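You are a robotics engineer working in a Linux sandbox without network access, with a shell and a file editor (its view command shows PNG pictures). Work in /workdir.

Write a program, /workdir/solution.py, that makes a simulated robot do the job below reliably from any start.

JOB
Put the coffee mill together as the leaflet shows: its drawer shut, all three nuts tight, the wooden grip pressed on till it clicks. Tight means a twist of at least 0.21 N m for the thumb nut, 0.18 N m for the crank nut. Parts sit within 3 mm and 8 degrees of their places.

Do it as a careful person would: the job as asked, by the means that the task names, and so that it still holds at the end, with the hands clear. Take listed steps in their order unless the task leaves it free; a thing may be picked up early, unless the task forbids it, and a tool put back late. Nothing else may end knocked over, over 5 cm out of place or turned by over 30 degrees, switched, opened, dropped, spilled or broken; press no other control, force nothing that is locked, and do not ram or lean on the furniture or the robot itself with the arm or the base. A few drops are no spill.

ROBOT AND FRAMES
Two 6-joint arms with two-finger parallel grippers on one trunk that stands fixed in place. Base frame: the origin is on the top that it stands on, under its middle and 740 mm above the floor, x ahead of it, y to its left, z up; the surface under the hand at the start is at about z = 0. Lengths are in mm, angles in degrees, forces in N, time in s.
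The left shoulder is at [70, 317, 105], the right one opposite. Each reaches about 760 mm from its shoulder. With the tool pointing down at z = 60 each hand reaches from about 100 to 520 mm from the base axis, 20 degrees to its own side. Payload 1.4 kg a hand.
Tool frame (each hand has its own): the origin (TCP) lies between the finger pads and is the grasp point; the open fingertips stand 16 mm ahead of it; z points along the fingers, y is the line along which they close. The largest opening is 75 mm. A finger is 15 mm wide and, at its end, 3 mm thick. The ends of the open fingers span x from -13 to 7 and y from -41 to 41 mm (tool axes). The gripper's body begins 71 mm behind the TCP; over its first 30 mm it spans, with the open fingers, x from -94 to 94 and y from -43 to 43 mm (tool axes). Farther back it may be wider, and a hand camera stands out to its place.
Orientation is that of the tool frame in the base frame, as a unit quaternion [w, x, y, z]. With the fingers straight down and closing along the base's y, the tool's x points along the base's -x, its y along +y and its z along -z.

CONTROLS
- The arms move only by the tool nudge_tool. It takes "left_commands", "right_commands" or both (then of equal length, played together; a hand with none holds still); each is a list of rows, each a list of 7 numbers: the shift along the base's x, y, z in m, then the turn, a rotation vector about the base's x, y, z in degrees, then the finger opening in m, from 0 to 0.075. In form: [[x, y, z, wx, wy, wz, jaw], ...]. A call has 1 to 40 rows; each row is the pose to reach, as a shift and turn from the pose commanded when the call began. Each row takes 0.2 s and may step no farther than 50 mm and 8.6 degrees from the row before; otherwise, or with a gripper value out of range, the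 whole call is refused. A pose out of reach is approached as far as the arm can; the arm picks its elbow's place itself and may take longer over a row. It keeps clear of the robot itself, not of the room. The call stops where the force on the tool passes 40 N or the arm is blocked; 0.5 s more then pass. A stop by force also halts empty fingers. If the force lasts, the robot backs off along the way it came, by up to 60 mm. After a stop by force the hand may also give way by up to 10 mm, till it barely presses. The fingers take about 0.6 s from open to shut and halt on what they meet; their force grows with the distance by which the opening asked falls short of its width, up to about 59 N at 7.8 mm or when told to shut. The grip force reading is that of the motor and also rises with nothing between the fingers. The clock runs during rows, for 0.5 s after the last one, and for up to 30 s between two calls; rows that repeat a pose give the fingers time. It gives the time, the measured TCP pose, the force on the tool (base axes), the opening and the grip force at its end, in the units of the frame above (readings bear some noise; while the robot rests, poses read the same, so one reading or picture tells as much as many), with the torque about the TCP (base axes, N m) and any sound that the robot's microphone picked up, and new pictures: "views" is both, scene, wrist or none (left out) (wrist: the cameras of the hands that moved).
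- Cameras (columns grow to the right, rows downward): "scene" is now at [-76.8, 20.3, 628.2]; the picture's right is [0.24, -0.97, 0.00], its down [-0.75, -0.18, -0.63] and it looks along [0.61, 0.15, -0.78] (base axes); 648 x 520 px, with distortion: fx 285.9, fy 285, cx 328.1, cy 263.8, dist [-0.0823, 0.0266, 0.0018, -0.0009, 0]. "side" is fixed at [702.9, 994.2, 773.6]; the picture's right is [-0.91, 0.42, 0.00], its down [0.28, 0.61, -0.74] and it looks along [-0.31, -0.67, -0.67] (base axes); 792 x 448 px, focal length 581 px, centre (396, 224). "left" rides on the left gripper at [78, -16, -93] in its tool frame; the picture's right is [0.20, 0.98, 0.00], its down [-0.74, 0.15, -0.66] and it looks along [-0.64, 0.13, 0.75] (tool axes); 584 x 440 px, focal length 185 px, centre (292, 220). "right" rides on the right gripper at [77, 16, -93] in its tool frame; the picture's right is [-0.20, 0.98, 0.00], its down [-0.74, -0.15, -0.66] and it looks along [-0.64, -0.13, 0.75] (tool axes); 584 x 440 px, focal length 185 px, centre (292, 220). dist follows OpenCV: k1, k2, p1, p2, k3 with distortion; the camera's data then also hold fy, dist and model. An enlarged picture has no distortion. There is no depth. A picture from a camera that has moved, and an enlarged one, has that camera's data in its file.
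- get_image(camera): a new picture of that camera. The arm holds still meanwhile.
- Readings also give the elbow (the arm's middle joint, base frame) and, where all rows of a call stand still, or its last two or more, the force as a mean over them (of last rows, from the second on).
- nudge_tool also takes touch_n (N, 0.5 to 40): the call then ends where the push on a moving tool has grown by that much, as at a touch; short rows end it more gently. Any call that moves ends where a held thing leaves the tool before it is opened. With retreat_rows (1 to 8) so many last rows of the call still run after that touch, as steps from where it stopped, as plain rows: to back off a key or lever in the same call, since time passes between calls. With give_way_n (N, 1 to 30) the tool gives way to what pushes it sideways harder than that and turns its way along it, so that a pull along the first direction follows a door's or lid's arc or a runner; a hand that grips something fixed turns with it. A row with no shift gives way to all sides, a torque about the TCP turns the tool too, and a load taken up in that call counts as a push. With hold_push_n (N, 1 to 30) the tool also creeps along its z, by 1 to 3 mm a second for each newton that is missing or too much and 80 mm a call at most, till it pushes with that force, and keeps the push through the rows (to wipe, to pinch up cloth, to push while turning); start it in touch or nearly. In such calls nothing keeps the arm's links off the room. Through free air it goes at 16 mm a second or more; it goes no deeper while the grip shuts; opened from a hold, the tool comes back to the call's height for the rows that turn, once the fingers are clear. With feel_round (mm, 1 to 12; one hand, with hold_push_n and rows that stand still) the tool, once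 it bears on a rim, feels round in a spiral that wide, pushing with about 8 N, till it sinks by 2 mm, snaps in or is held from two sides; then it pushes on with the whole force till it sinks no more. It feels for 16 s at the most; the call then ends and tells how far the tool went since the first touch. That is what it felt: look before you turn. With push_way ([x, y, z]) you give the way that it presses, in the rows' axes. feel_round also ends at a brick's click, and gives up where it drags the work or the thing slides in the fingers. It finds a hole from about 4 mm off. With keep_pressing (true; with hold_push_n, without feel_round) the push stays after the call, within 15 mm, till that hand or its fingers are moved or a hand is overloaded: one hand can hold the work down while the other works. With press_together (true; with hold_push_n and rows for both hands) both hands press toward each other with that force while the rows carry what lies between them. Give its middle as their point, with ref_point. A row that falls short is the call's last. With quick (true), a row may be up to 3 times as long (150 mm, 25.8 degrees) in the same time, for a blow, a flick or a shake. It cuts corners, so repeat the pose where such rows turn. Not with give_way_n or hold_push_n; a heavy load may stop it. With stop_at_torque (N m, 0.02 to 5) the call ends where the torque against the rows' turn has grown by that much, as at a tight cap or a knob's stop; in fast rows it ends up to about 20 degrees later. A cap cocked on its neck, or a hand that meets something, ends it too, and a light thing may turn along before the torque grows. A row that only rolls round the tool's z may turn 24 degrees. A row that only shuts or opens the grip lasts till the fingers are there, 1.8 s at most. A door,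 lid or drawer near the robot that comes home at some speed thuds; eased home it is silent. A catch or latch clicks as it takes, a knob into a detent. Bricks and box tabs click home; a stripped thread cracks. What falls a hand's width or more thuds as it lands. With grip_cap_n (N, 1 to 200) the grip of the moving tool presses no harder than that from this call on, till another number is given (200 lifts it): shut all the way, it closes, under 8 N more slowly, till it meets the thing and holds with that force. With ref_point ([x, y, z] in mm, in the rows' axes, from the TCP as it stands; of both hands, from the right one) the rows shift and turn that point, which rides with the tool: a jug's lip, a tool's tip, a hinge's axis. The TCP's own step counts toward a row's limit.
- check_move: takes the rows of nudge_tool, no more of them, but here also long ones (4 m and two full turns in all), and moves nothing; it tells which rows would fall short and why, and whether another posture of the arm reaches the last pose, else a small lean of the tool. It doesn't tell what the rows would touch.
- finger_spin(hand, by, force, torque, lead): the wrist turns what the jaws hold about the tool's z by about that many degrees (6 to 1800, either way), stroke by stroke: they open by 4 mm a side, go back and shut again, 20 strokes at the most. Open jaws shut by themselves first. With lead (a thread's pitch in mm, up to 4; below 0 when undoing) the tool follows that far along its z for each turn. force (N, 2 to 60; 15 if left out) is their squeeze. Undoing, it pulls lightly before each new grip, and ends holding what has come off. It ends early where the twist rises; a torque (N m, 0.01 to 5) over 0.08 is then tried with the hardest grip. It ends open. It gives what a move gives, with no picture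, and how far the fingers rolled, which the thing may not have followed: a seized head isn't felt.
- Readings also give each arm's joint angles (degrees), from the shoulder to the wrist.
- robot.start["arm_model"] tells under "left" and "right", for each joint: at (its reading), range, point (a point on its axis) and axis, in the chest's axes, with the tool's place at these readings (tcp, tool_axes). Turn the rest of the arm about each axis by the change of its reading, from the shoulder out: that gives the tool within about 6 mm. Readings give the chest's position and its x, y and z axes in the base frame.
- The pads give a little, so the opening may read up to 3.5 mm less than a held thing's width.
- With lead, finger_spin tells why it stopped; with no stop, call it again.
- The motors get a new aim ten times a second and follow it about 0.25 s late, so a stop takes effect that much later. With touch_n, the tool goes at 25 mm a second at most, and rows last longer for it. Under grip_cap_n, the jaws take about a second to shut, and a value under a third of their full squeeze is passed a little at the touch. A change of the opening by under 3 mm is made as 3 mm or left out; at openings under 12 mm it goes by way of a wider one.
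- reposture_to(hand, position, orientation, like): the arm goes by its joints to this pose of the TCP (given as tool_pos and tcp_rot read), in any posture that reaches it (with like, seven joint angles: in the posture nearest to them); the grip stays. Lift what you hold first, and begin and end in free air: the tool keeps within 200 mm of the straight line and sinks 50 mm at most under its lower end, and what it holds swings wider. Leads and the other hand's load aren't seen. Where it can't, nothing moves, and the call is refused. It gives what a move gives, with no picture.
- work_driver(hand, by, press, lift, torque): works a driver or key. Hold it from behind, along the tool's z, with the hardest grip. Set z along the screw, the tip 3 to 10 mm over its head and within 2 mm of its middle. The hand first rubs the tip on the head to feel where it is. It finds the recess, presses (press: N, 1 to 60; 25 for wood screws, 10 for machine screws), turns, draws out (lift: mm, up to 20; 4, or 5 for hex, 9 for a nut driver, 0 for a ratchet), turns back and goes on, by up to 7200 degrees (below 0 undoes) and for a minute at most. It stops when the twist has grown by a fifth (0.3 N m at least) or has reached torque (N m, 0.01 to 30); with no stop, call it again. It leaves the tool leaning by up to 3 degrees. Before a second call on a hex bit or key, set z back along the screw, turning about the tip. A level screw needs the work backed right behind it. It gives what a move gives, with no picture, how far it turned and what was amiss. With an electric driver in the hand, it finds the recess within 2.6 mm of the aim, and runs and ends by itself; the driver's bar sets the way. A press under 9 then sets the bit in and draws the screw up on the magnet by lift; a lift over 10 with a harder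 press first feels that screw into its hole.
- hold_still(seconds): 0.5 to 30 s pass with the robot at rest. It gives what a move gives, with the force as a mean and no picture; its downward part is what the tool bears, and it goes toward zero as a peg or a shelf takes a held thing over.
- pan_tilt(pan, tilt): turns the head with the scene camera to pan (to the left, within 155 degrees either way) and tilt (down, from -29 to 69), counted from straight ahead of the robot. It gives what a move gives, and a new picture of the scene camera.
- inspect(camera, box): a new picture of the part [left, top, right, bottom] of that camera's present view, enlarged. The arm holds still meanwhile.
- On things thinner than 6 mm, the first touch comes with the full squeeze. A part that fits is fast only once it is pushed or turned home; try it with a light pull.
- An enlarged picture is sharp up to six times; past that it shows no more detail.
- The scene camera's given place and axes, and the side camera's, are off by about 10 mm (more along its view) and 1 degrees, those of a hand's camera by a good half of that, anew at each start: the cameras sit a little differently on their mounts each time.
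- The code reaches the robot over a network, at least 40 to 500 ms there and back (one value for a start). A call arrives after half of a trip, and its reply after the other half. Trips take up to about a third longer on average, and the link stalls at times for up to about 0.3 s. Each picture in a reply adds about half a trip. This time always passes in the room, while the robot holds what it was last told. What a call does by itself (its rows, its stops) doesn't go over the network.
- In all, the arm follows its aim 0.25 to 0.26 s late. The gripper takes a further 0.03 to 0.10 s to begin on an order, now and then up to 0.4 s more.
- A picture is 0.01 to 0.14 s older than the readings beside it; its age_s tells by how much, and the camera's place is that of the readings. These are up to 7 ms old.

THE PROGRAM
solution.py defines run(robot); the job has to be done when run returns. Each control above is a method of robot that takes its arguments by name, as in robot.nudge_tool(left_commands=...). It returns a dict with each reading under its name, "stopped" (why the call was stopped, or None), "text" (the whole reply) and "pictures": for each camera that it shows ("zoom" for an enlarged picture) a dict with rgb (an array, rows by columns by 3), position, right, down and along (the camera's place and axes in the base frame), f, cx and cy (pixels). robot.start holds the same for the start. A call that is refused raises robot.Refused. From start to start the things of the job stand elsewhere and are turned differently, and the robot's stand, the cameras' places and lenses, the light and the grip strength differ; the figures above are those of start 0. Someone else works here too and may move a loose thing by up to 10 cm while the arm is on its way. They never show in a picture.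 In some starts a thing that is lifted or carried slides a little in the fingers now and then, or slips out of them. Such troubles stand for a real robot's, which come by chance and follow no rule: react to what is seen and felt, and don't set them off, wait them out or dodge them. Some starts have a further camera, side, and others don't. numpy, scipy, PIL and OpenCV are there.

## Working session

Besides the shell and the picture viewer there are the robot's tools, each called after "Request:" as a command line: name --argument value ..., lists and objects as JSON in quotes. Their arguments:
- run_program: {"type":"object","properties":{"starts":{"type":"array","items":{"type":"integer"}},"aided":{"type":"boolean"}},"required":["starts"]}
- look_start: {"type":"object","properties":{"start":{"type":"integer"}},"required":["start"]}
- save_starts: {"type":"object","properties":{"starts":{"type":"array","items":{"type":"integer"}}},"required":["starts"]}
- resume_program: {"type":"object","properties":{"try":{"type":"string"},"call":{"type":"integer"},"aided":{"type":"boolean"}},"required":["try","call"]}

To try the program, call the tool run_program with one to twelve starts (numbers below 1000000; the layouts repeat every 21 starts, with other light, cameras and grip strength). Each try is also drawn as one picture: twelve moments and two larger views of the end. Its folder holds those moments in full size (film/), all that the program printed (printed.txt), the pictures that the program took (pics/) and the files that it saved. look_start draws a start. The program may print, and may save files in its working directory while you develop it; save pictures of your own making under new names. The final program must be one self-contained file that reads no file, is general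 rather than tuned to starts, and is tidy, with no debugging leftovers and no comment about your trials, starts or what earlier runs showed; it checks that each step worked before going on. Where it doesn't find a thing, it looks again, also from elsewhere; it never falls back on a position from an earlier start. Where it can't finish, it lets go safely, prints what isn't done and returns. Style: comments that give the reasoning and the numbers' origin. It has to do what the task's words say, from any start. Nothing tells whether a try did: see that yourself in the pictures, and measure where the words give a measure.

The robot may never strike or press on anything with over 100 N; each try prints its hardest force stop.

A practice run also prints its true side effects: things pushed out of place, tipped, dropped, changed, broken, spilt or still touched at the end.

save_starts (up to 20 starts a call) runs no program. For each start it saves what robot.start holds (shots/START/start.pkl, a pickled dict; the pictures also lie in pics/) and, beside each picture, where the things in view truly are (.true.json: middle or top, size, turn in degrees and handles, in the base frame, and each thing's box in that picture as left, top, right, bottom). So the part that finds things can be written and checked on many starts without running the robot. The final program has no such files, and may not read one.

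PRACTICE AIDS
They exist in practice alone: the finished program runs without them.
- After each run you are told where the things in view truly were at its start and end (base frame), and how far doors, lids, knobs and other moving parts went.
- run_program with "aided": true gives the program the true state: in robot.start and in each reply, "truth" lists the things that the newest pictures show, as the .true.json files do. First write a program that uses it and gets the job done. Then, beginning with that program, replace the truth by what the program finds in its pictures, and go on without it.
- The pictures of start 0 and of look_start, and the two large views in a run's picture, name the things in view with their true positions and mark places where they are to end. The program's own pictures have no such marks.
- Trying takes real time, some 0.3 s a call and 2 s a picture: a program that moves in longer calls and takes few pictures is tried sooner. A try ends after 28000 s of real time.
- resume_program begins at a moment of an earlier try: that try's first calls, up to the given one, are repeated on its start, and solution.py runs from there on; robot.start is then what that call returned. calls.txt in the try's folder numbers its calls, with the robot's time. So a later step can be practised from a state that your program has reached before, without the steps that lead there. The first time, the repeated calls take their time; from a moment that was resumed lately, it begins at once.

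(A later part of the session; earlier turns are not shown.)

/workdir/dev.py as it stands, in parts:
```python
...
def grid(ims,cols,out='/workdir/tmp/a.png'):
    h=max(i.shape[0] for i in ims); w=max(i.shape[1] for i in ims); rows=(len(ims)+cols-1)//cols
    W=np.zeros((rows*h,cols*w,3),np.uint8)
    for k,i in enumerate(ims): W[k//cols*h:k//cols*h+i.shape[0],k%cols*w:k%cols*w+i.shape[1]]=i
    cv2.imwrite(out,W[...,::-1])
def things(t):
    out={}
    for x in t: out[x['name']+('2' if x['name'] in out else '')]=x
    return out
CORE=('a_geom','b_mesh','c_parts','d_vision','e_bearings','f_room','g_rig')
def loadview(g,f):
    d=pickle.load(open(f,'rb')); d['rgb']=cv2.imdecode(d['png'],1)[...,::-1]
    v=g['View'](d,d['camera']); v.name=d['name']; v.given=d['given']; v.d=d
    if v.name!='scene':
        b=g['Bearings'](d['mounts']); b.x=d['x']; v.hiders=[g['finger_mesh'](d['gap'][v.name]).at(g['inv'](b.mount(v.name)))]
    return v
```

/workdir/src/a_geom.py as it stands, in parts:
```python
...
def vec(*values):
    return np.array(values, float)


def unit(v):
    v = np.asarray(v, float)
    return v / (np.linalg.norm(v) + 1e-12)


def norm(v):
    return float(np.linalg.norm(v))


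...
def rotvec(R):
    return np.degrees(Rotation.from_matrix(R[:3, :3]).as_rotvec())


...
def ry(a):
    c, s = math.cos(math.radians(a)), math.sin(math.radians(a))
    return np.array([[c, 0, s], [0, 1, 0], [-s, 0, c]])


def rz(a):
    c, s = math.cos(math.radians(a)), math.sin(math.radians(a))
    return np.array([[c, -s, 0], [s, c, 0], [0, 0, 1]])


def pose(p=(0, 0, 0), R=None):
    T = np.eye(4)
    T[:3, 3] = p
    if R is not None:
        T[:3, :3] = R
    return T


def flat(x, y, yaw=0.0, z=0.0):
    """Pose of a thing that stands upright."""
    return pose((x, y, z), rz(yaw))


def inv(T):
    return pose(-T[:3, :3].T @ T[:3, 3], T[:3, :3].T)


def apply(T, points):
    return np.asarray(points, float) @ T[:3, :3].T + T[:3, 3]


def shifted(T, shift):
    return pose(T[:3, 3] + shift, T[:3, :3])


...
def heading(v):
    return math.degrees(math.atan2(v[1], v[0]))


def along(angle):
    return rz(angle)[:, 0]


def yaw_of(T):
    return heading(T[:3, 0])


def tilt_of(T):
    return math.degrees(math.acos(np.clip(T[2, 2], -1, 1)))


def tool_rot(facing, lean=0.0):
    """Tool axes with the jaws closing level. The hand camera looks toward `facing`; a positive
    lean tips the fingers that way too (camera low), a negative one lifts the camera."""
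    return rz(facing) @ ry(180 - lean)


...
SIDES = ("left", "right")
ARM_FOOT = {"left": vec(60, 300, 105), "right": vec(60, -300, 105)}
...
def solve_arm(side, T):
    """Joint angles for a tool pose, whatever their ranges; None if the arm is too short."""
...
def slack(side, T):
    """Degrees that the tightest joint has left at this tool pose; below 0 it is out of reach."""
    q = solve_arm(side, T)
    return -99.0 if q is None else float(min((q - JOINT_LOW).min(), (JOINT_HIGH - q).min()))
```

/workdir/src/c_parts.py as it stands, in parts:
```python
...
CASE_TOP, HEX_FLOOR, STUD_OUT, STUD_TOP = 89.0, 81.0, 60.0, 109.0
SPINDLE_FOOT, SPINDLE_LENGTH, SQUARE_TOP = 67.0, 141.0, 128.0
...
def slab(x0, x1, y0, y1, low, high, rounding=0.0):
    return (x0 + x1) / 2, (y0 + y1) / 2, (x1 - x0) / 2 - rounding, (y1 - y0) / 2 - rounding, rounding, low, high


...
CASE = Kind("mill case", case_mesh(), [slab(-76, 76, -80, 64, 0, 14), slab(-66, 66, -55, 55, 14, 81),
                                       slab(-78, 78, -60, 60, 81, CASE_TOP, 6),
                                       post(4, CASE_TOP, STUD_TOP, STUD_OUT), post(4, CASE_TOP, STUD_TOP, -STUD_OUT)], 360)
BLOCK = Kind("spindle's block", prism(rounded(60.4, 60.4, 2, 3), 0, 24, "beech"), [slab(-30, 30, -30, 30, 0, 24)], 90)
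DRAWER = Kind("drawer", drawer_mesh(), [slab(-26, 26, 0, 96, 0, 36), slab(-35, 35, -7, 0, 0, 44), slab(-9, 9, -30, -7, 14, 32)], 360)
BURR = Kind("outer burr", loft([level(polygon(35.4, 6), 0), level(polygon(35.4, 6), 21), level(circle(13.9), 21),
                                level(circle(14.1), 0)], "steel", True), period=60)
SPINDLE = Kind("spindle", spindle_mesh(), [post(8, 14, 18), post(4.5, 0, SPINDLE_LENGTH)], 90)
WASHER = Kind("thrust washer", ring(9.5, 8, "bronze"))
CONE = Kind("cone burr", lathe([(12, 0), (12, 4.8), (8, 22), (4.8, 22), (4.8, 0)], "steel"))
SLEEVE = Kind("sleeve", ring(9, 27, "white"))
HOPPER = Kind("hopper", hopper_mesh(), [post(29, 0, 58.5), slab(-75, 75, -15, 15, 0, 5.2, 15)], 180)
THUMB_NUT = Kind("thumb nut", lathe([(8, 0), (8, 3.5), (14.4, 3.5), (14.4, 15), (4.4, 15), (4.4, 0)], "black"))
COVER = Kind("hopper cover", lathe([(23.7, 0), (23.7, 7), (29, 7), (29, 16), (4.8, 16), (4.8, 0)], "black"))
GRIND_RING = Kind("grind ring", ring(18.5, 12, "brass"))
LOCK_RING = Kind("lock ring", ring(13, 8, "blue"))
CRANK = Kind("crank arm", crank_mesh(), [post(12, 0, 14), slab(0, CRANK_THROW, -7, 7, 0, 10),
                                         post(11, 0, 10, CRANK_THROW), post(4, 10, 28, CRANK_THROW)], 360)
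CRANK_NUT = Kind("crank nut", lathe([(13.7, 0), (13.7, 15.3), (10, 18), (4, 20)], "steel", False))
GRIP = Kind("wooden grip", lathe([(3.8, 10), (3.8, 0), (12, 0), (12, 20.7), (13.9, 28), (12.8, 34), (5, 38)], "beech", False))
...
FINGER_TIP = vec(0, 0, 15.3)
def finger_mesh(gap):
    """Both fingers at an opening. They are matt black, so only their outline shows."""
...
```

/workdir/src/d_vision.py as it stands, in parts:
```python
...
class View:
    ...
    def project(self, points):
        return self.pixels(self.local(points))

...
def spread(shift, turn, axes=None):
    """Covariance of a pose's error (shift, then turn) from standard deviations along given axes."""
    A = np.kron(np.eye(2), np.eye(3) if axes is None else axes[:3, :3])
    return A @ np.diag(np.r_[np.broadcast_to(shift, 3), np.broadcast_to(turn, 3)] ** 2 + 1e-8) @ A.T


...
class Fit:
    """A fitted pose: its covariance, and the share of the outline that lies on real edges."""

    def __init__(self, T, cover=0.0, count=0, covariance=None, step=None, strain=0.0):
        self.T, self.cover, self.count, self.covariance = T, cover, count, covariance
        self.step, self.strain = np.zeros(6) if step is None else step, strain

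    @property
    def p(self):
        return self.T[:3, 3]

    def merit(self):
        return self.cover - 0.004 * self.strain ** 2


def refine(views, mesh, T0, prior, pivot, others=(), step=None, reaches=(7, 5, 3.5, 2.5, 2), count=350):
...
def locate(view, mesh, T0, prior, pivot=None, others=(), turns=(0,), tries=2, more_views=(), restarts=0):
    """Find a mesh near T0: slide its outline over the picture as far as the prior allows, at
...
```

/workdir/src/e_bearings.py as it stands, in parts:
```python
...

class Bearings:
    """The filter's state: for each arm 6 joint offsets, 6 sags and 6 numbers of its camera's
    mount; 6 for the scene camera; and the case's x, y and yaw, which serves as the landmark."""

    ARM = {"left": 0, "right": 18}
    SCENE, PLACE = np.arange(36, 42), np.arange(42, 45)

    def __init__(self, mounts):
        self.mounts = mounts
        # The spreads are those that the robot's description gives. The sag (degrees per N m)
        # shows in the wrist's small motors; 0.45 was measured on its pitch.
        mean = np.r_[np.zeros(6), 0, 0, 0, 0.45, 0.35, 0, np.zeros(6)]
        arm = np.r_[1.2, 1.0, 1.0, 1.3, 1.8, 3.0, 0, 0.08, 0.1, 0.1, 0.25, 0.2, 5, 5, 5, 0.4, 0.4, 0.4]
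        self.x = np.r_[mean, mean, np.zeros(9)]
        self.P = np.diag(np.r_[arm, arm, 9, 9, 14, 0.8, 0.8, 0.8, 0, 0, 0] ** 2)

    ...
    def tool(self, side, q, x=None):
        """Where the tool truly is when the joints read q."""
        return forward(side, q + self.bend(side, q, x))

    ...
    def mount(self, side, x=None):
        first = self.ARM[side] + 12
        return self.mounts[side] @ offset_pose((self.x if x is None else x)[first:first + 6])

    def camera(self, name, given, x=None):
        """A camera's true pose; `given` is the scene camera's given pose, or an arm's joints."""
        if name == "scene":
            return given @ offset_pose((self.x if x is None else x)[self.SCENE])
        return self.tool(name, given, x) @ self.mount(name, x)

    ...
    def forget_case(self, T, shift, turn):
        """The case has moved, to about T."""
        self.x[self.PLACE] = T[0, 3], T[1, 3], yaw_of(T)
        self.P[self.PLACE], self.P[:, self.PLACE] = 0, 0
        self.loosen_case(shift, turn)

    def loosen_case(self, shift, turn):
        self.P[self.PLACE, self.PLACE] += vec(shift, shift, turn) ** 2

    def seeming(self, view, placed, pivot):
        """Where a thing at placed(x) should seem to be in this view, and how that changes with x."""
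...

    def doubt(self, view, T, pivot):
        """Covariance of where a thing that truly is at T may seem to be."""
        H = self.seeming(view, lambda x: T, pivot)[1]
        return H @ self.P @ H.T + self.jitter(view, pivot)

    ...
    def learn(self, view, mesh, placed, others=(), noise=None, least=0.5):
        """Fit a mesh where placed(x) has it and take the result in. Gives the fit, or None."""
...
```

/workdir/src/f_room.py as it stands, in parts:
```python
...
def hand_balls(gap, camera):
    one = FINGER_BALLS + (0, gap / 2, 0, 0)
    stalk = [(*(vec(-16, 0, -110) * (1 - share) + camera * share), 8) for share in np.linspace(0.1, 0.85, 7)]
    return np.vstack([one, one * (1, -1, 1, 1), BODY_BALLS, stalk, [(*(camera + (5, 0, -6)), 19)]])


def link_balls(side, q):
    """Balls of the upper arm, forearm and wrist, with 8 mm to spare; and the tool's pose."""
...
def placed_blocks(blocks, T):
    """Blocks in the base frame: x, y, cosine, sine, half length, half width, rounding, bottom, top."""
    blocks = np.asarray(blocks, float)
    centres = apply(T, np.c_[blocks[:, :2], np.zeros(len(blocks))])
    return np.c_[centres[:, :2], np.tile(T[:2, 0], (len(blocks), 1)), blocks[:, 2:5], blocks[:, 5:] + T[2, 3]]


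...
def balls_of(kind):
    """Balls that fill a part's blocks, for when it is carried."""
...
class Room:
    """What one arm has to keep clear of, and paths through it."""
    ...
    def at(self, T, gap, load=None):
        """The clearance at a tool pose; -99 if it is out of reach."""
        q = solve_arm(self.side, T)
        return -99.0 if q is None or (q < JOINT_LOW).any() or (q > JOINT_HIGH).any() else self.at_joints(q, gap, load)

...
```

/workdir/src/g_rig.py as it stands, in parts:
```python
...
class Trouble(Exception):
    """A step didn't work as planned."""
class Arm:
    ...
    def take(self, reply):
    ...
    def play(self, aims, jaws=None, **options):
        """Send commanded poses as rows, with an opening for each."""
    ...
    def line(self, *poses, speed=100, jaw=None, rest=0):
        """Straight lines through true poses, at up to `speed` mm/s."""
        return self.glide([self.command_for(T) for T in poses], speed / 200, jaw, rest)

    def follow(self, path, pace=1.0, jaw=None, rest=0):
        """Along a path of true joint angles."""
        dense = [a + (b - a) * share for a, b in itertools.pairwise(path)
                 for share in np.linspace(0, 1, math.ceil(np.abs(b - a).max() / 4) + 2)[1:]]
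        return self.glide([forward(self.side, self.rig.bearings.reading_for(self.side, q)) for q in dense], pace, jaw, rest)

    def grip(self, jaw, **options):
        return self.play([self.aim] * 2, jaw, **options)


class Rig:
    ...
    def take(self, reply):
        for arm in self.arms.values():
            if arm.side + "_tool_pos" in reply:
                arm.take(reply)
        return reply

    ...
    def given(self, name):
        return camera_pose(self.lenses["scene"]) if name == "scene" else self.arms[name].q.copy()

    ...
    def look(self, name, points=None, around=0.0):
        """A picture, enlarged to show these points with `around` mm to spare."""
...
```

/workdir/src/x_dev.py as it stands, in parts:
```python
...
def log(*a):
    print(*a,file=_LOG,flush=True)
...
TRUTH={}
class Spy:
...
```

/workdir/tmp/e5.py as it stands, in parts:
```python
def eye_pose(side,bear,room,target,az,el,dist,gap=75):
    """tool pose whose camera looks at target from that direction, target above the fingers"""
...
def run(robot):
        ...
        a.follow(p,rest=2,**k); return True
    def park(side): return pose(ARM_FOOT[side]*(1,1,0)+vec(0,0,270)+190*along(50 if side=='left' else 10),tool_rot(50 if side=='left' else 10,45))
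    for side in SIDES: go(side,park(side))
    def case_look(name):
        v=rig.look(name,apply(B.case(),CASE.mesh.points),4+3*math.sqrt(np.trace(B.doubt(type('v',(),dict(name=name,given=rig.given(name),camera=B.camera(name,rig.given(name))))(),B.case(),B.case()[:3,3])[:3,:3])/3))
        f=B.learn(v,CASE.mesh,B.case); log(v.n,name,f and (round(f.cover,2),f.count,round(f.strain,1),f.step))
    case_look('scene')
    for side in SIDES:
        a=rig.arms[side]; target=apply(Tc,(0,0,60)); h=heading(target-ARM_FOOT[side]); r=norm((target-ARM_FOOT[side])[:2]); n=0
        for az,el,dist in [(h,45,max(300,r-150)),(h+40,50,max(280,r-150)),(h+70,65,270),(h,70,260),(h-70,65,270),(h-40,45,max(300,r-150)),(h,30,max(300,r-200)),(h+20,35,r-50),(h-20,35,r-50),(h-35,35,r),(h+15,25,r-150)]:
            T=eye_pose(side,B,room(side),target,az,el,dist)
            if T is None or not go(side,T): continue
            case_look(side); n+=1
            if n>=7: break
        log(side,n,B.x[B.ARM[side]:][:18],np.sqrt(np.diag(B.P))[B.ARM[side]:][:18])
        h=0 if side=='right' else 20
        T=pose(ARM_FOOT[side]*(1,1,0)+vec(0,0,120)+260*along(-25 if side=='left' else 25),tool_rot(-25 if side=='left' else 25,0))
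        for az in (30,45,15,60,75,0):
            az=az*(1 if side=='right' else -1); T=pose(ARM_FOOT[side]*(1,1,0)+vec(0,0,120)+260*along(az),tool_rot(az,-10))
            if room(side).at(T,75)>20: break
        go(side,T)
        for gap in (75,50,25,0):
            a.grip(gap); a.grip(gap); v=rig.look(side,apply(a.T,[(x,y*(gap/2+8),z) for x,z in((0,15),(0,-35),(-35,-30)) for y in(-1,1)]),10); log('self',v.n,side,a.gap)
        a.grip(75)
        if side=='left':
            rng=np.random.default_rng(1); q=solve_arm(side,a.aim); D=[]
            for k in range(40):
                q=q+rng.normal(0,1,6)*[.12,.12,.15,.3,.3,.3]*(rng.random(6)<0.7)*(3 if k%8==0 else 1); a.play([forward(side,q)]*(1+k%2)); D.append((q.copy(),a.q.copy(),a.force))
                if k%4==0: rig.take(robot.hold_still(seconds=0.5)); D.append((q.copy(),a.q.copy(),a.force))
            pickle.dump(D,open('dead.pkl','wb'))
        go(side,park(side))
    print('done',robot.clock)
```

```bash
cd /workdir && sed -i 's/0.25, 0.2, 5, 5, 5, 0.4, 0.4, 0.4\]/0.25, 0.2, 4, 4, 9, 0.4, 0.4, 0.4]/; s/np.r_\[arm, arm, 9, 9, 14, 0.8/np.r_[arm, arm, 8, 8, 16, 0.8/' src/e_bearings.py && cat > src/h_bench.py <<'E'


# --------------------------------------------------------------------------------------
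# The bench: where the things are, and looking at them with the hand cameras.
# --------------------------------------------------------------------------------------

class Thing:
    """A part. It lies loose on the table, is held by an arm, or sits in the case."""

    def __init__(self, kind, T, bench):
        self.kind, self.bench, self.lying = kind, bench, T
        self.seat = self.holder = None          # its pose in the case's frame; the arm that holds it
        self.doubt = 5.0                        # how far off its place on the table may be

    @property
    def T(self):
        if self.holder:
            return self.holder.T @ self.holder.hold
        if self.kind is CASE:
            return self.bench.bearings.case()
        return self.lying if self.seat is None else self.bench.bearings.case() @ self.seat

    @property
    def middle(self):
        return apply(self.T, self.kind.middle)

    @property
    def loose(self):
        return self.seat is None and not self.holder and self.kind not in (CASE, BLOCK)

    def blocks(self):
        if tilt_of(self.T) < 20:
            return placed_blocks(self.kind.blocks, flat(*self.T[:2, 3], yaw_of(self.T), self.T[2, 3]))
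        # Tipped over, it takes up the box that holds it.
        frame = flat(*self.middle[:2], heading(self.T[:3, 2]))
        points = apply(inv(frame) @ self.T, self.kind.mesh.points)
        return placed_blocks([slab(*np.c_[points.min(0), points.max(0)].ravel())], frame)


class Bench(Rig):
    def __init__(self, robot):
        super().__init__(robot)
        self.things, self.ground = [], None

    def the(self, kind):
        return next(thing for thing in self.things if thing.kind is kind)

    def room(self, arm, skip=(), extra=()):
        other = self.arms[SIDES[arm.side == "left"]]
        links, T = link_balls(other.side, other.true_q)
        hand = hand_balls(other.gap, self.bearings.mount(other.side)[:3, 3])[3::4]
        blocks = [thing.blocks() for thing in self.things if thing not in skip and thing is not arm.held]
        return Room(arm.side, self.bearings.mount(arm.side)[:3, 3], blocks + list(extra),
                    np.vstack([links, np.c_[apply(T, hand[:, :3]), hand[:, 3] + 5]]), self.ground)

    def travel(self, arm, T, jaw=None, pace=1.0):
        """Go to a pose by a path that keeps clear of everything."""
        load = None
        if arm.held:
            load = balls_of(arm.held.kind)
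            load[:, :3] = apply(arm.hold, load[:, :3])
        goal = solve_arm(arm.side, T)
        path = None if goal is None else self.room(arm).path(arm.true_q, goal, arm.gap if jaw is None else max(arm.gap, jaw), load)
        if path is None:
            raise Trouble("there is no free path")
        arm.follow(path, pace, jaw, rest=1)

    def others_than(self, *things, near=None):
        """The meshes that may hide something near a point."""
        return [(other.kind.mesh, other.T) for other in self.things
                if other not in things and norm((other.middle - near)[:2]) < 140 + other.kind.radius]

    def spare(self, name, point):
        """Millimetres to leave around a point so that it is surely in an enlarged picture."""
        view = Viewpoint(name, self.given(name), self.bearings)
        return 4 + 3 * math.sqrt(np.trace(self.bearings.doubt(view, pose(point), point)[:3, :3]) / 3)

    def sight_case(self, name):
        """Learn from a picture of the case. Gives the fit, or None."""
        case = self.the(CASE)
        view = self.look(name, apply(case.T, CASE.mesh.points), self.spare(name, case.middle) + 3 * self.bearings.case_doubt())
        return self.bearings.learn(view, CASE.mesh, self.bearings.case, self.others_than(case, near=case.middle))

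    def sight_fingers(self, arm):
        """Learn the camera's mount from a picture of the fingers."""
        tips = [(x, y * (arm.gap / 2 + 8), z) for x, z in ((0, 15), (0, -35), (-35, -30)) for y in (-1, 1)]
        view = self.look(arm.side, apply(arm.T, tips), 14)
        view.hiders = []
        return self.bearings.learn(view, finger_mesh(arm.gap), lambda x: self.bearings.tool(arm.side, view.given, x),
                                   noise=spread(0.5, 0.3), least=0.6)

    def sight_loose(self, thing, name):
        """Fit a thing on the table where it is thought to be. Gives the fit, or None."""
        kind, T = thing.kind, thing.T
        view = self.look(name, apply(T, kind.mesh.points), self.spare(name, thing.middle) + 2.5 * thing.doubt)
        prior = self.bearings.doubt(view, T, thing.middle) + spread((thing.doubt, thing.doubt, 0.3), (0.2, 0.2, 1.5 * thing.doubt))
        fit = locate(view, kind.mesh, T, prior, thing.middle, self.others_than(thing, near=thing.middle), tries=4, restarts=6)
        return fit if fit.cover > 0.45 and fit.strain < 5 else None

    def sight_held(self, arm, view=None, slip=1.0):
        """Measure how the thing sits in the fingers. The pads fix its sideways place, but it
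        may have slid on them or turned about the line on which they close."""
        thing = arm.held
        view = view or self.look(arm.side, apply(thing.T, thing.kind.mesh.points), 4 + 4 * slip)
        prior = spread((2 * slip, 0.6, 2 * slip), (1.0, 4 * slip, 1.5), arm.T)
        fit = locate(view, thing.kind.mesh, thing.T, prior, apply(arm.T, (0, 0, 8)), self.others_than(thing, near=thing.middle),
                     tries=3, restarts=6)
        if fit.cover < 0.4:
            return None
        arm.hold = inv(arm.T) @ fit.T
        return fit
E
python3 - <<'E'
s=open('/workdir/src/e_bearings.py').read()
s=s.replace('''    def loosen_case(self''','''    def case_doubt(self):
        """How far the case may have moved since it was last seen."""
        return self.unseen

    def loosen_case(self''').replace('''        self.P[self.PLACE, self.PLACE] += vec(shift, shift, turn) ** 2
''','''        self.P[self.PLACE, self.PLACE] += vec(shift, shift, turn) ** 2
''')
s=s.replace('''    def case_doubt(self):
        """How far the case may have moved since it was last seen."""
        return self.unseen

''','')
s=s.replace('''class Bearings:''','''class Viewpoint:
    """A camera's pose, with the readings from which it follows."""

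    def __init__(self, name, given, bearings):
        self.name, self.given, self.camera = name, given, bearings.camera(name, given)


class Bearings:''')
s=s.replace('''    def doubt(self, view, T, pivot):
        """Covariance of where a thing that truly is at T may seem to be."""
        H = self.seeming(view, lambda x: T, pivot)[1]''','''    def doubt(self, view, placed, pivot):
        """Covariance of where a thing at placed(x) may seem to be."""
        H = self.seeming(view, placed, pivot)[1]''')
open('/workdir/src/e_bearings.py','w').write(s)
s=open('/workdir/src/h_bench.py').read()
s=s.replace('''    def spare(self, name, point):
        """Millimetres to leave around a point so that it is surely in an enlarged picture."""
        view = Viewpoint(name, self.given(name), self.bearings)
        return 4 + 3 * math.sqrt(np.trace(self.bearings.doubt(view, pose(point), point)[:3, :3]) / 3)
''','''    def spare(self, name, thing):
        """Millimetres to leave around a thing so that it is surely in an enlarged picture."""
        doubt = self.bearings.doubt(Viewpoint(name, self.given(name), self.bearings), thing.placed, thing.middle)
        return 4 + 3 * math.sqrt(np.trace(doubt[:3, :3]) / 3)
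''').replace("self.spare(name, case.middle) + 3 * self.bearings.case_doubt())","self.spare(name, case))").replace("self.spare(name, thing.middle)","self.spare(name, thing)").replace("self.bearings.doubt(view, T, thing.middle)","self.bearings.doubt(view, thing.placed, thing.middle)")
s=s.replace('''    @property
    def T(self):
        if self.holder:
            return self.holder.T @ self.holder.hold
        if self.kind is CASE:
            return self.bench.bearings.case()
        return self.lying if self.seat is None else self.bench.bearings.case() @ self.seat
''','''    def placed(self, x=None):
        """Its pose under a state of the calibration."""
        bearings = self.bench.bearings
        if self.holder:
            return bearings.tool(self.holder.side, self.holder.q, x) @ self.holder.hold
        if self.kind is CASE:
            return bearings.case(x)
        return self.lying if self.seat is None else bearings.case(x) @ self.seat

    T = property(placed)
''')
open('/workdir/src/h_bench.py','w').write(s)
E
cat > src/j_hands.py <<'E'


# --------------------------------------------------------------------------------------
# Taking and putting.
# --------------------------------------------------------------------------------------

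class Grasp:
    """The tool's pose in a part's frame, with the width between the pads. The fingertips go down
    to `low`; the pads bear on `depth` mm above that, over `point`."""

    def __init__(self, width, low, depth, lean, facing=0.0, point=(0, 0), cost=0.0):
        self.width, self.lean, self.cost = width, lean, cost
        self.opening = min(75.0, width + 16)
        R = tool_rot(facing, lean)
        # The pad's middle line runs 19 degrees off the tool's z, and the tip is 11 mm wide.
        tip = vec(*point, low + 5.5 * abs(math.sin(math.radians(lean)))) + along(facing) * depth / 2 * math.tan(math.radians(lean - 19))
        self.tool = pose(tip - R @ FINGER_TIP, R)


def likes(kind, step=12):
    """The turns about its own axis that leave a part as it was."""
    return [pose(R=rz(turn)) for turn in range(0, 360, kind.period or step)]


def backed_off(T, distance):
    """The pose from which the tool comes in: between straight above and straight behind."""
    return shifted(T, distance * unit(2 * Z - T[:3, 2]))


class Hands(Bench):
    def settle(self, arm, T, within=0.45, tries=6):
        """The joints stick and stop some 0.5 mm off, at random; nudge them till the TCP is at T."""
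        for _ in range(tries):
            miss = T[:3, 3] - arm.T[:3, 3]
            if norm(miss * (1, 1, 0.5)) < within:
                return True
            arm.play([shifted(arm.aim, 0.7 * miss)] * 2)
        return False

    def rate(self, room, poses, gap, least=0.5):
        """How good a run of tool poses is, from its clearance and the joints' slack; None if blocked."""
        spare = min(slack(room.side, T) for T in poses)
        if spare < 2:
            return None
        clear = 99.0
        for T in poses:
            clear = min(clear, room.at(T, gap))
            if clear < least:
                return None
        q = solve_arm(room.side, poses[0])
        return min(clear, 12) + 0.4 * min(spare, 20) - 0.03 * abs(q[5]) - 0.03 * abs(q[4])

    def take_thing(self, arm, thing, grasp, turn):
        """Pick a thing up off the table. `turn` is the like pose of it to which the grasp applies."""
        self.travel(arm, backed_off(thing.T @ turn @ grasp.tool, 40), grasp.opening)
        fit = self.sight_loose(thing, arm.side)
        if fit is None:
            raise Trouble(f"the {thing.kind.name} isn't where it was")
        seen = flat(*fit.p[:2], yaw_of(fit.T) if thing.kind.period else yaw_of(thing.T), fit.p[2]) @ turn
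        T = seen @ grasp.tool
        arm.line(backed_off(T, 20), T, speed=60, rest=1)
        self.settle(arm, T, 0.9, 2)
        arm.grip(0)
        if abs(arm.gap - grasp.width + 1) > 3:
            raise Trouble(f"the fingers missed the {thing.kind.name}")
        hold = inv(arm.T) @ seen
        arm.held, arm.hold, thing.holder = thing, hold @ pose(hold[1, :3] * (grasp.tool[:3, 1] @ -grasp.tool[:3, 3] - hold[1, 3])), arm
        arm.line(shifted(arm.aimed, 30 * Z), speed=60, rest=1)
        return self.sight_held(arm)
E
cat >> src/x_dev.py <<'E'
NAMES={'mill case':(CASE,(0,8)),'grounds drawer':(DRAWER,(0,-33.5)),'outer burr':(BURR,(0,0)),'steel spindle':(SPINDLE,(0,0)),'thrust washer':(WASHER,(0,0)),'cone burr':(CONE,(0,0)),'spindle sleeve':(SLEEVE,(0,0)),'red hopper':(HOPPER,(0,0)),'hopper cover':(COVER,(0,0)),'notched grind ring':(GRIND_RING,(0,0)),'lock ring':(LOCK_RING,(0,0)),'crank arm':(CRANK,(-34.5,0)),'thumb nut':(THUMB_NUT,(0,0)),'thumb nut2':(THUMB_NUT,(0,0)),'crank nut':(CRANK_NUT,(0,0)),'wooden crank grip':(GRIP,(0,0))}
def true_pose(n,t=None):
    t=t or TRUTH[n]; k,off=NAMES[n]
    return flat(*t['centre'][:2],t['yaw'],t['foot_top_z'][0])@pose((*off,0))
def tell(b,*names):
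    b.robot.get_image(camera='scene'); C=true_pose('mill case')
    for n in names:
        t=TRUTH[n]; T=inv(C)@true_pose(n); log('      truth #%d'%b.robot.calls,n,T[:3,3],'yaw %.0f tilt'%yaw_of(T),t['tilt'],t['foot_top_z'])
def _wrap(cls,name):
    f=getattr(cls,name)
    def w(self,*a,**k):
        r=f(self,*a,**k); log('    %s v%d #%d'%(name,self.robot.n-1,self.robot.calls),[x.kind.name if isinstance(x,Thing) else x.side if isinstance(x,Arm) else x for x in a if isinstance(x,(Thing,Arm,str))],r and '%.2f n%d s%.1f %s'%(r.cover,r.count,r.strain,r.step)); return r
    setattr(cls,name,w)
for _n in dir(Bench):
    if _n.startswith('sight_'): _wrap(Bench,_n)
def save_state(b,tag):
    r=b.robot; b.robot=None
    try: pickle.dump(b,open('state_%s.pkl'%tag,'wb'))
    except Exception as e: log('no save',e)
    b.robot=r; log('STATE',tag,'call',r.calls,'clock',r.clock)
E
python3 - <<'E'
s=open('/workdir/tmp/e5.py').read()
open('/workdir/tmp/lib1.py','w').write(s[:s.index('def run')]+'''
def park(side): return pose(ARM_FOOT[side]*(1,1,0)+vec(0,0,270)+190*along(50 if side=='left' else 10),tool_rot(50 if side=='left' else 10,45))
def dump(b,tag):
    d=dict(x=b.bearings.x,P=b.bearings.P,mounts=b.bearings.mounts,lenses=b.lenses,truth=TRUTH,things=[(t.kind.name,t.lying,t.seat,t.holder and t.holder.side,t.doubt) for t in b.things],arms={s:(a.aim,a.jaw,a.hold) for s,a in b.arms.items()},calls=b.robot.calls,extra=getattr(b,'extra',{}))
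    b.take(b.robot.hold_still(seconds=0.5)); d['calls']=b.robot.calls
    pickle.dump(d,open('state_%s.pkl'%tag,'wb')); log('STATE',tag,'call',b.robot.calls,'clock',b.robot.clock)
def restore(robot,f,cls=None):
    d=pickle.load(open(f,'rb')); robot=Spy(robot); robot.start=dict(robot.start,pictures=d['lenses']); robot.calls=d['calls']; b=(cls or Hands)(robot); TRUTH.update(d['truth'])
    b.bearings.x,b.bearings.P,b.bearings.mounts=d['x'],d['P'],d['mounts']; K={k.name:k for k in globals().values() if isinstance(k,Kind)}; b.extra=d['extra']
    for s,(aim,jaw,hold) in d['arms'].items(): b.arms[s].aim,b.arms[s].jaw,b.arms[s].hold=aim,jaw,hold
    for n,T,seat,h,dbt in d['things']:
        t=Thing(K[n],T,b); t.seat=seat; t.doubt=dbt; b.things.append(t)
        if h: t.holder=b.arms[h]; b.arms[h].held=t
    return b
def begin(robot):
    robot=Spy(robot); b=Hands(robot); B=b.bearings
    for side in SIDES: b.travel(b.arms[side],shifted(b.arms[side].T,10*Z)) 
    for side in SIDES:
        a=b.arms[side]; b.sight_fingers(a); a.grip(45); b.sight_fingers(a); a.grip(75)
    def fill():
        b.things=[]
        for n,(k,off) in NAMES.items():
            if n not in TRUTH: continue
            T=true_pose(n)
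            if k is GRIP: T=pose(TRUTH[n]['centre'],rz(TRUTH[n]['yaw'])@ry(86))@pose((0,0,-19))
            b.things.append(Thing(k,T,b))
            if k is SPINDLE: b.things.append(Thing(BLOCK,flat(*T[:2,3],0),b))
    B.forget_case(true_pose('mill case'),0.4,0.4); fill()
    for side in SIDES: b.travel(b.arms[side],park(side))
    robot.get_image(camera='scene'); fill(); b.sight_case('scene')
    side='left'; a=b.arms[side]; target=apply(B.case(),(0,0,60)); h=heading(target-ARM_FOOT[side]); r=norm((target-ARM_FOOT[side])[:2]); n=0
    for az,el,dist in [(h,45,max(300,r-150)),(h+40,50,max(280,r-150)),(h+70,65,270),(h,70,260),(h-70,65,270),(h-40,45,max(300,r-150))]:
        T=eye_pose(side,B,b.room(a),target,az,el,dist)
        if T is None: continue
        b.travel(a,T); b.sight_case(side)
    fill(); log(len(b.things),B.x[:18]); return b
def plan(b,arm,thing,grasps,seats,path):
    """best (grasp, turn, seat)"""
    best=None; r0=b.room(arm,skip=[thing]); C=b.bearings.case()
    for g in grasps:
        picks=[(b.rate(r0,[thing.T@t@g.tool,backed_off(thing.T@t@g.tool,40),shifted(thing.T@t@g.tool,30*Z)],g.opening),i) for i,t in enumerate(likes(thing.kind))]
        puts=[(b.rate(r0,[C@s@pose(d)@g.tool for d in path],g.width+8),i) for i,s in enumerate(seats)]
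        picks=[p for p in picks if p[0] is not None]; puts=[p for p in puts if p[0] is not None]
        if picks and puts:
            c=max(picks)[0]+max(puts)[0]-g.cost
            if best is None or c>best[0]: best=(c,g,likes(thing.kind)[max(picks)[1]],seats[max(puts)[1]])
    log('PLAN',thing.kind.name,best and (round(best[0],1),best[1].lean,round(yaw_of(thing.T@best[2]@best[1].tool)+180),round(yaw_of(C@best[3]@best[1].tool)+180)))
    return best[1:]
def let_go(b,arm,seat,more=14):
    t=arm.held; arm.grip(min(75,arm.gap+more)); t.seat,t.holder,arm.held=seat,None,None
def say(arm,tag,P=None):
    log('   ',tag,'#%d'%arm.rig.robot.calls,'part',(inv(arm.rig.bearings.case())@arm.T@arm.hold)[:3,3],'lag',arm.aim[:3,3]-arm.read[:3,3],rotvec(arm.aim@inv(arm.read)),'F',arm.force,'gap',arm.gap)
''')
E
cat > tmp/e6.py <<'E'
def run(robot):
    b=begin(robot); a=b.arms['left']; B=b.bearings; dump(b,'cal')
    t=b.the(BURR); g,turn,seat=plan(b,a,t,[Grasp(35.4,9.5,11,l,0) for l in (0,10,20,30)],[pose((0,0,HEX_FLOOR))@k for k in likes(BURR)],[(0,0,0),(0,0,40)])
    b.take_thing(a,t,g,turn); log(inv(g.tool)[:3,3],a.hold[:3,3],rotvec(a.hold@g.tool))
    b.travel(a,B.case()@seat@pose((0,0,22))@inv(a.hold)); f=b.sight_case('left'); b.sight_held(a)
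    T=f.T@seat@inv(a.hold); a.line(shifted(T,10*Z),speed=30,rest=1); b.settle(a,shifted(T,10*Z)); say(a,'hover'); tell(b,'outer burr')
    for dz in (4,0,-2):
        a.line(shifted(T,dz*Z),speed=15,rest=1); say(a,dz)
    tell(b,'outer burr'); let_go(b,a,seat); a.line(shifted(a.aimed,40*Z)); tell(b,'outer burr'); b.look('left',t.middle,40); dump(b,'burr')
    t=b.the(SPINDLE); g,turn,seat=plan(b,a,t,[Grasp(6,78,25,l,0) for l in (20,25,30,35)],[pose((0,0,SPINDLE_FOOT))@k for k in likes(WASHER)],[(0,0,0),(0,0,55)])
    b.take_thing(a,t,g,turn); log(inv(g.tool)[:3,3],a.hold[:3,3],rotvec(a.hold@g.tool)); b.look('left')
    b.travel(a,B.case()@seat@pose((0,0,45))@inv(a.hold)); f=b.sight_case('left'); b.sight_held(a)
    T=f.T@seat@inv(a.hold); a.line(shifted(T,17*Z),speed=30,rest=1); b.settle(a,shifted(T,17*Z)); say(a,'hover'); tell(b,'steel spindle')
    for dz in (11,5,0,-2):
        a.line(shifted(T,dz*Z),speed=15,rest=1); say(a,dz)
    tell(b,'steel spindle'); dump(b,'spindle_in'); let_go(b,a,seat,20); a.line(shifted(a.aimed,60*Z)); tell(b,'steel spindle'); b.look('left',t.middle,80); dump(b,'spindle')
E
./mk tmp/lib1.py tmp/e6.py
```

```text
(no output)
```

Request:
run_program --starts '[13]' --aided true

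```text
start 13: the program crashed; ended at 60 s after 49 calls; force stops 0; side effects: none; picture: runs/009_start13/film.png
truly, at the start (base frame, mm): mill case middle [348.0, 288.0, 55.0], turned -135.0 degrees; grounds drawer middle [540.0, 315.0, 22.0], turned -132.0 degrees; outer burr middle [339.0, 437.0, 11.0], turned -32.0 degrees; steel spindle middle [253.0, 190.0, 81.0], turned -139.0 degrees; thrust washer middle [408.0, 84.0, 4.0], turned -47.0 degrees; cone burr middle [442.0, 199.0, 11.0], turned 55.0 degrees; spindle sleeve middle [296.0, 40.0, 14.0], turned -130.0 degrees; red hopper middle [562.0, 491.0, 29.0], turned 4.0 degrees; hopper cover middle [232.0, 568.0, 8.0], turned 107.0 degrees; notched grind ring middle [340.0, -47.0, 6.0], turned 134.0 degrees; lock ring middle [131.0, 128.0, 4.0], turned 63.0 degrees; crank arm middle [217.0, 332.0, 14.0], turned -108.0 degrees; thumb nut middle [139.0, -9.0, 8.0], turned -131.0 degrees; thumb nut middle [419.0, 154.0, 8.0], turned 62.0 degrees; crank nut middle [306.0, 131.0, 10.0], turned -130.0 degrees; wooden crank grip middle [145.0, 230.0, 13.0], turned -35.0 degrees
truly, at the end (base frame, mm): mill case middle [348.0, 289.0, 55.0], turned -135.0 degrees; grounds drawer middle [540.0, 315.0, 22.0], turned -132.0 degrees; outer burr middle [353.0, 283.0, 92.0], turned -75.0 degrees; steel spindle middle [253.0, 190.0, 81.0], turned -139.0 degrees; thrust washer middle [408.0, 84.0, 4.0], turned -47.0 degrees; cone burr middle [442.0, 199.0, 11.0], turned 55.0 degrees; spindle sleeve middle [296.0, 40.0, 14.0], turned -130.0 degrees; red hopper middle [562.0, 491.0, 29.0], turned 4.0 degrees; hopper cover middle [232.0, 568.0, 8.0], turned 107.0 degrees; notched grind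 ring middle [340.0, -47.0, 6.0], turned 134.0 degrees; lock ring middle [131.0, 128.0, 4.0], turned 63.0 degrees; crank arm middle [217.0, 332.0, 14.0], turned -108.0 degrees; thumb nut middle [139.0, -9.0, 8.0], turned -131.0 degrees; thumb nut middle [419.0, 154.0, 8.0], turned 62.0 degrees; crank nut middle [306.0, 131.0, 10.0], turned -130.0 degrees; wooden crank grip middle [145.0, 230.0, 13.0], turned -35.0 degrees
Traceback (most recent call last):
  File "solution.py", line 1443, in run
    b.take_thing(a,t,g,turn); log(inv(g.tool)[:3,3],a.hold[:3,3],rotvec(a.hold@g.tool)); b.look('left')
    ~~~~~~~~~~~~^^^^^^^^^^^^
  File "solution.py", line 1299, in take_thing
    raise Trouble(f"the {thing.kind.name} isn't where it was")
<run_path>.Trouble: the spindle isn't where it was
```

```bash
cd /workdir && cat runs/009_start13/log.txt | cut -c1-230; cat > sv.py <<'E'
# sv.py run cols scale gain n n n : montage of saved views
from dev import *
run=glob.glob(f'runs/{sys.argv[1]}*')[0]; ims=[]
for k in sys.argv[5:]:
    im=cv2.imdecode(pickle.load(open(f'{run}/v{int(k):03d}.pkl','rb'))['png'],1)[...,::-1]; s=float(sys.argv[3])
    im=cv2.resize(np.clip(im*float(sys.argv[4]),0,255).astype(np.uint8),None,fx=s,fy=s,interpolation=cv2.INTER_AREA); cv2.putText(im,k,(4,16),0,0.6,(255,0,255),2); ims.append(im)
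grid(ims,int(sys.argv[2]))
E
ls runs/009_start13/v*|wc -l; ./py sv.py 009 3 0.9 1.3 11 12 13 14 15 16
```

```text
    sight_fingers v0 #3 ['left'] 0.91 n467 s1.1 [-5.04 -0.72  5.8   0.3   0.04  0.04]
    sight_fingers v1 #5 ['left'] 0.93 n508 s1.4 [ 0.02 -0.09 -0.26  0.42 -0.13  0.28]
    sight_fingers v2 #7 ['right'] 0.82 n582 s0.6 [-0.05  0.1  -0.11 -0.3   0.   -0.05]
    sight_fingers v3 #9 ['right'] 0.95 n507 s1.1 [-0.03  0.02 -0.34 -0.31 -0.08 -0.21]
    sight_case v4 #14 ['scene'] 0.71 n413 s0.9 [ -2.06   1.85 -11.97  -0.11   0.16   0.08]
    sight_case v5 #16 ['left'] 0.78 n407 s0.1 [ 0.1   0.03 -0.02 -0.01  0.04  0.  ]
    sight_case v6 #18 ['left'] 0.74 n233 s2.6 [ 1.56  0.42  2.6  -0.16 -0.56 -0.04]
    sight_case v7 #20 ['left'] 0.81 n170 s2.7 [-0.67 -0.98 -0.12  0.19  0.27 -0.11]
    sight_case v8 #22 ['left'] 0.70 n241 s2.6 [-0.02 -1.97  0.3  -0.19 -0.03 -0.15]
17 [ 0.02 -1.12  0.41 -0.83  0.91  0.79  0.    0.09  0.03  0.45  0.58 -0.    0.44 -0.26  6.96 -0.04 -0.25 -0.02]
STATE cal call 23 clock 26.0
PLAN outer burr (np.float64(26.8), 30, 28, 345)
    sight_loose v9 #25 ['outer burr', 'left'] 0.57 n570 s1.0 [ 2.37 -1.32 -0.33  0.03 -0.1  -0.11]
    sight_held v10 #31 ['left'] 0.59 n298 s0.5 [-0.02  0.24  0.28  0.01 -0.48 -0.24]
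[ 7.05  0.   25.37] [ 6.93  0.14 25.32] [ 0.24 -0.44 -0.03]
    sight_case v11 #33 ['left'] 0.73 n187 s2.6 [ 0.04 -0.99  0.44  0.03  0.05 -0.11]
    sight_held v12 #34 ['left'] 0.64 n297 s0.9 [ 0.97 -0.01 -0.47  0.66 -0.09 -0.45]
    hover #37 part [ 0.52  0.72 91.16] lag [ 2.18 -0.93  1.02] [-0.19 -0.23  0.03] F [-1.5 -0.1 -2.3] gap 35.4
      truth #38 outer burr [ 0.71 -1.64 92.  ] yaw 60 tilt 1 [92.0, 113.0]
    4 #39 part [-0.85  1.06 85.08] lag [-1.11 -0.84  0.44] [-0.02  0.47  0.04] F [ 0.6 -0.6  1.1] gap 35.4
    0 #40 part [-0.58  1.07 81.78] lag [-0.92 -0.64 -0.27] [-0.02  0.47  0.04] F [2.8 0.1 1.5] gap 35.4
    -2 #41 part [-1.03  0.8  80.59] lag [-1.03 -1.14 -1.07] [-0.02  0.53 -0.01] F [ 2.  -0.5  2.3] gap 35.4
      truth #42 outer burr [ 0.   -0.93 81.  ] yaw 60 tilt 0 [81.0, 102.0]
      truth #45 outer burr [ 0.71 -0.22 81.  ] yaw 60 tilt 0 [81.0, 102.0]
STATE burr call 47 clock 56.4
PLAN spindle (np.float64(38.9), 30, 311, 357)
    sight_loose v14 #49 ['spindle', 'left'] None
15Traceback (most recent call last):
  File "/workdir/sv.py", line 5, in <module>
    im=cv2.imdecode(pickle.load(open(f'{run}/v{int(k):03d}.pkl','rb'))['png'],1)[...,::-1]; s=float(sys.argv[3])
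                                ~~~~^^^^^^^^^^^^^^^^^^^^^^^^^^^^^^^^^
FileNotFoundError: [Errno 2] No such file or directory: 'runs/009_start13/v015.pkl'
```

View /workdir/tmp/a.png

```text
The path /workdir/tmp/a.png does not exist. Please provide a valid path.
```

```bash
cd /workdir && ./py sv.py 009 3 0.9 1.3 9 10 11 12 13 14
```

```text
(no output)
```

View /workdir/tmp/a.png

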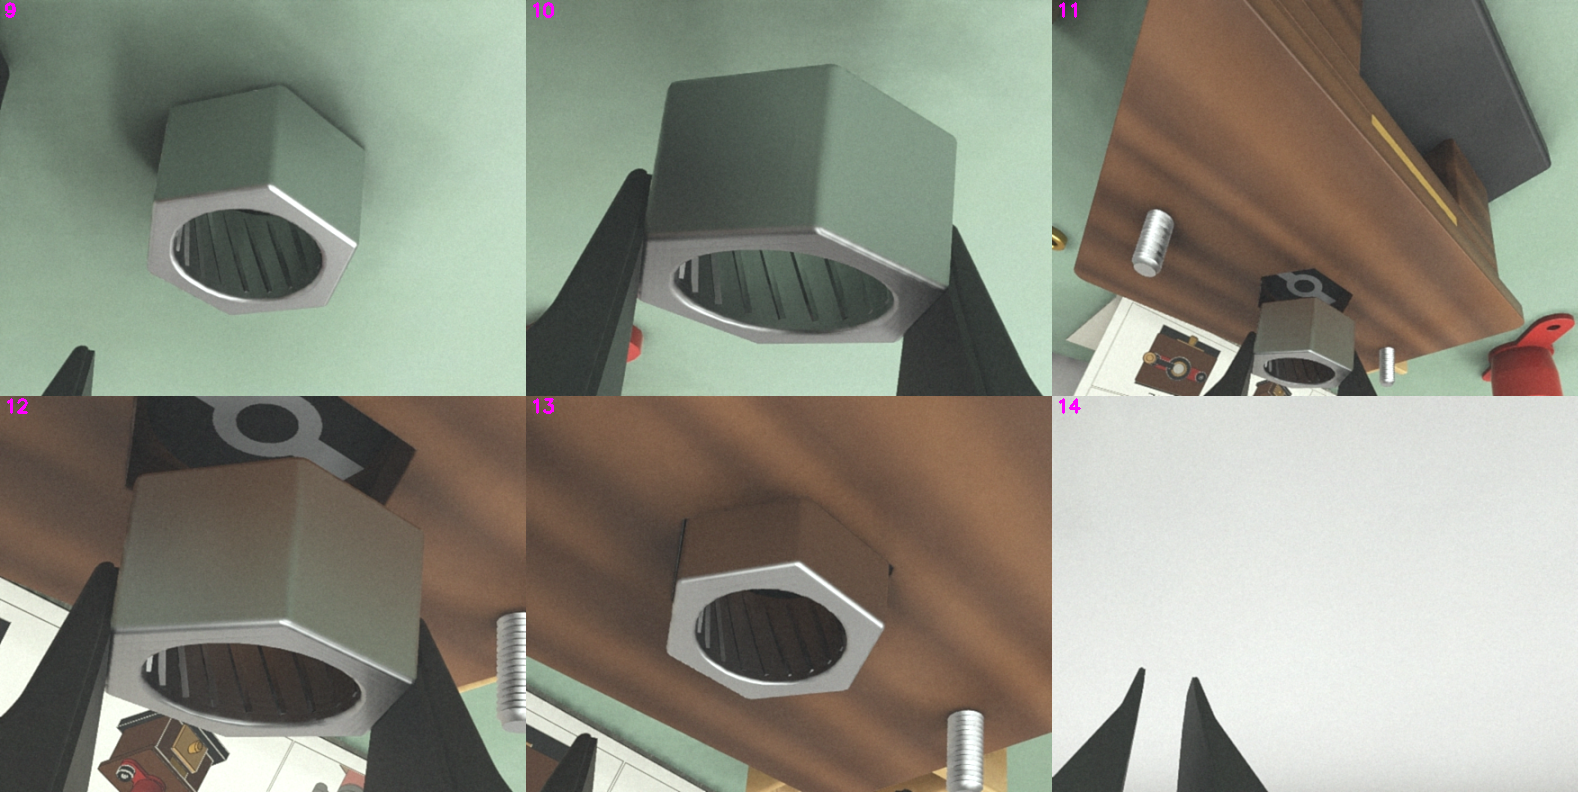

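```bash
cd /workdir && cat > tmp/t.py <<'E'
from dev import *
g=load(*CORE); globals().update(g)
v=loadview(g,'runs/009_start13/v014.pkl'); print(v.d['T']['left'],v.d['q'],v.f,v.centre,v.camera); print(v.project(np.array([[253,190,10],[253,190,151.]])))
print([ (t['name'],t['centre']) for t in v.d['truth']])
E
./py tmp/t.py; tail -4 runs/009_start13/calls.txt; ls runs/009_start13/pics | tail -3
```

```text
[[  0.21   0.72   0.66 178.15]
 [  0.22   0.62  -0.75 185.53]
 [ -0.95   0.3   -0.03 412.74]
 [  0.     0.     0.     1.  ]] {'left': array([-17.12, -56.59, 101.84,  47.82,  30.54,  17.75]), 'right': array([  9.84, -38.55, 103.25,  69.87,  -0.14,  -0.34])} 289.9 [126.8 343.6] [[  0.75  -0.48   0.46 124.65]
 [  0.65   0.42  -0.63 258.55]
 [  0.1    0.77   0.63 341.04]
 [  0.     0.     0.     1.  ]]
[[ 4.85e+06 -1.00e+08]
 [ 9.12e+06 -6.86e+07]]
[('mill case', [348.0, 289.0, 55.0]), ('grounds drawer', [540.0, 315.0, 22.0]), ('outer burr', [353.0, 283.0, 92.0]), ('steel spindle', [253.0, 190.0, 81.0]), ('thrust washer', [408.0, 84.0, 4.0]), ('cone burr', [442.0, 199.0, 11.0]), ('spindle sleeve', [296.0, 40.0, 14.0]), ('red hopper', [562.0, 491.0, 29.0]), ('hopper cover', [232.0, 568.0, 8.0]), ('notched grind ring', [340.0, -47.0, 6.0]), ('lock ring', [131.0, 128.0, 4.0]), ('crank arm', [217.0, 332.0, 14.0]), ('thumb nut', [139.0, -9.0, 8.0]), ('thumb nut', [419.0, 154.0, 8.0]), ('crank nut', [306.0, 131.0, 10.0]), ('wooden crank grip', [145.0, 230.0, 13.0])]
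46 55.2 s inspect
47 56.4 s hold_still
48 59.6 s nudge_tool
49 59.7 s inspect
053_zoom.png
056_zoom.json
056_zoom.png
```

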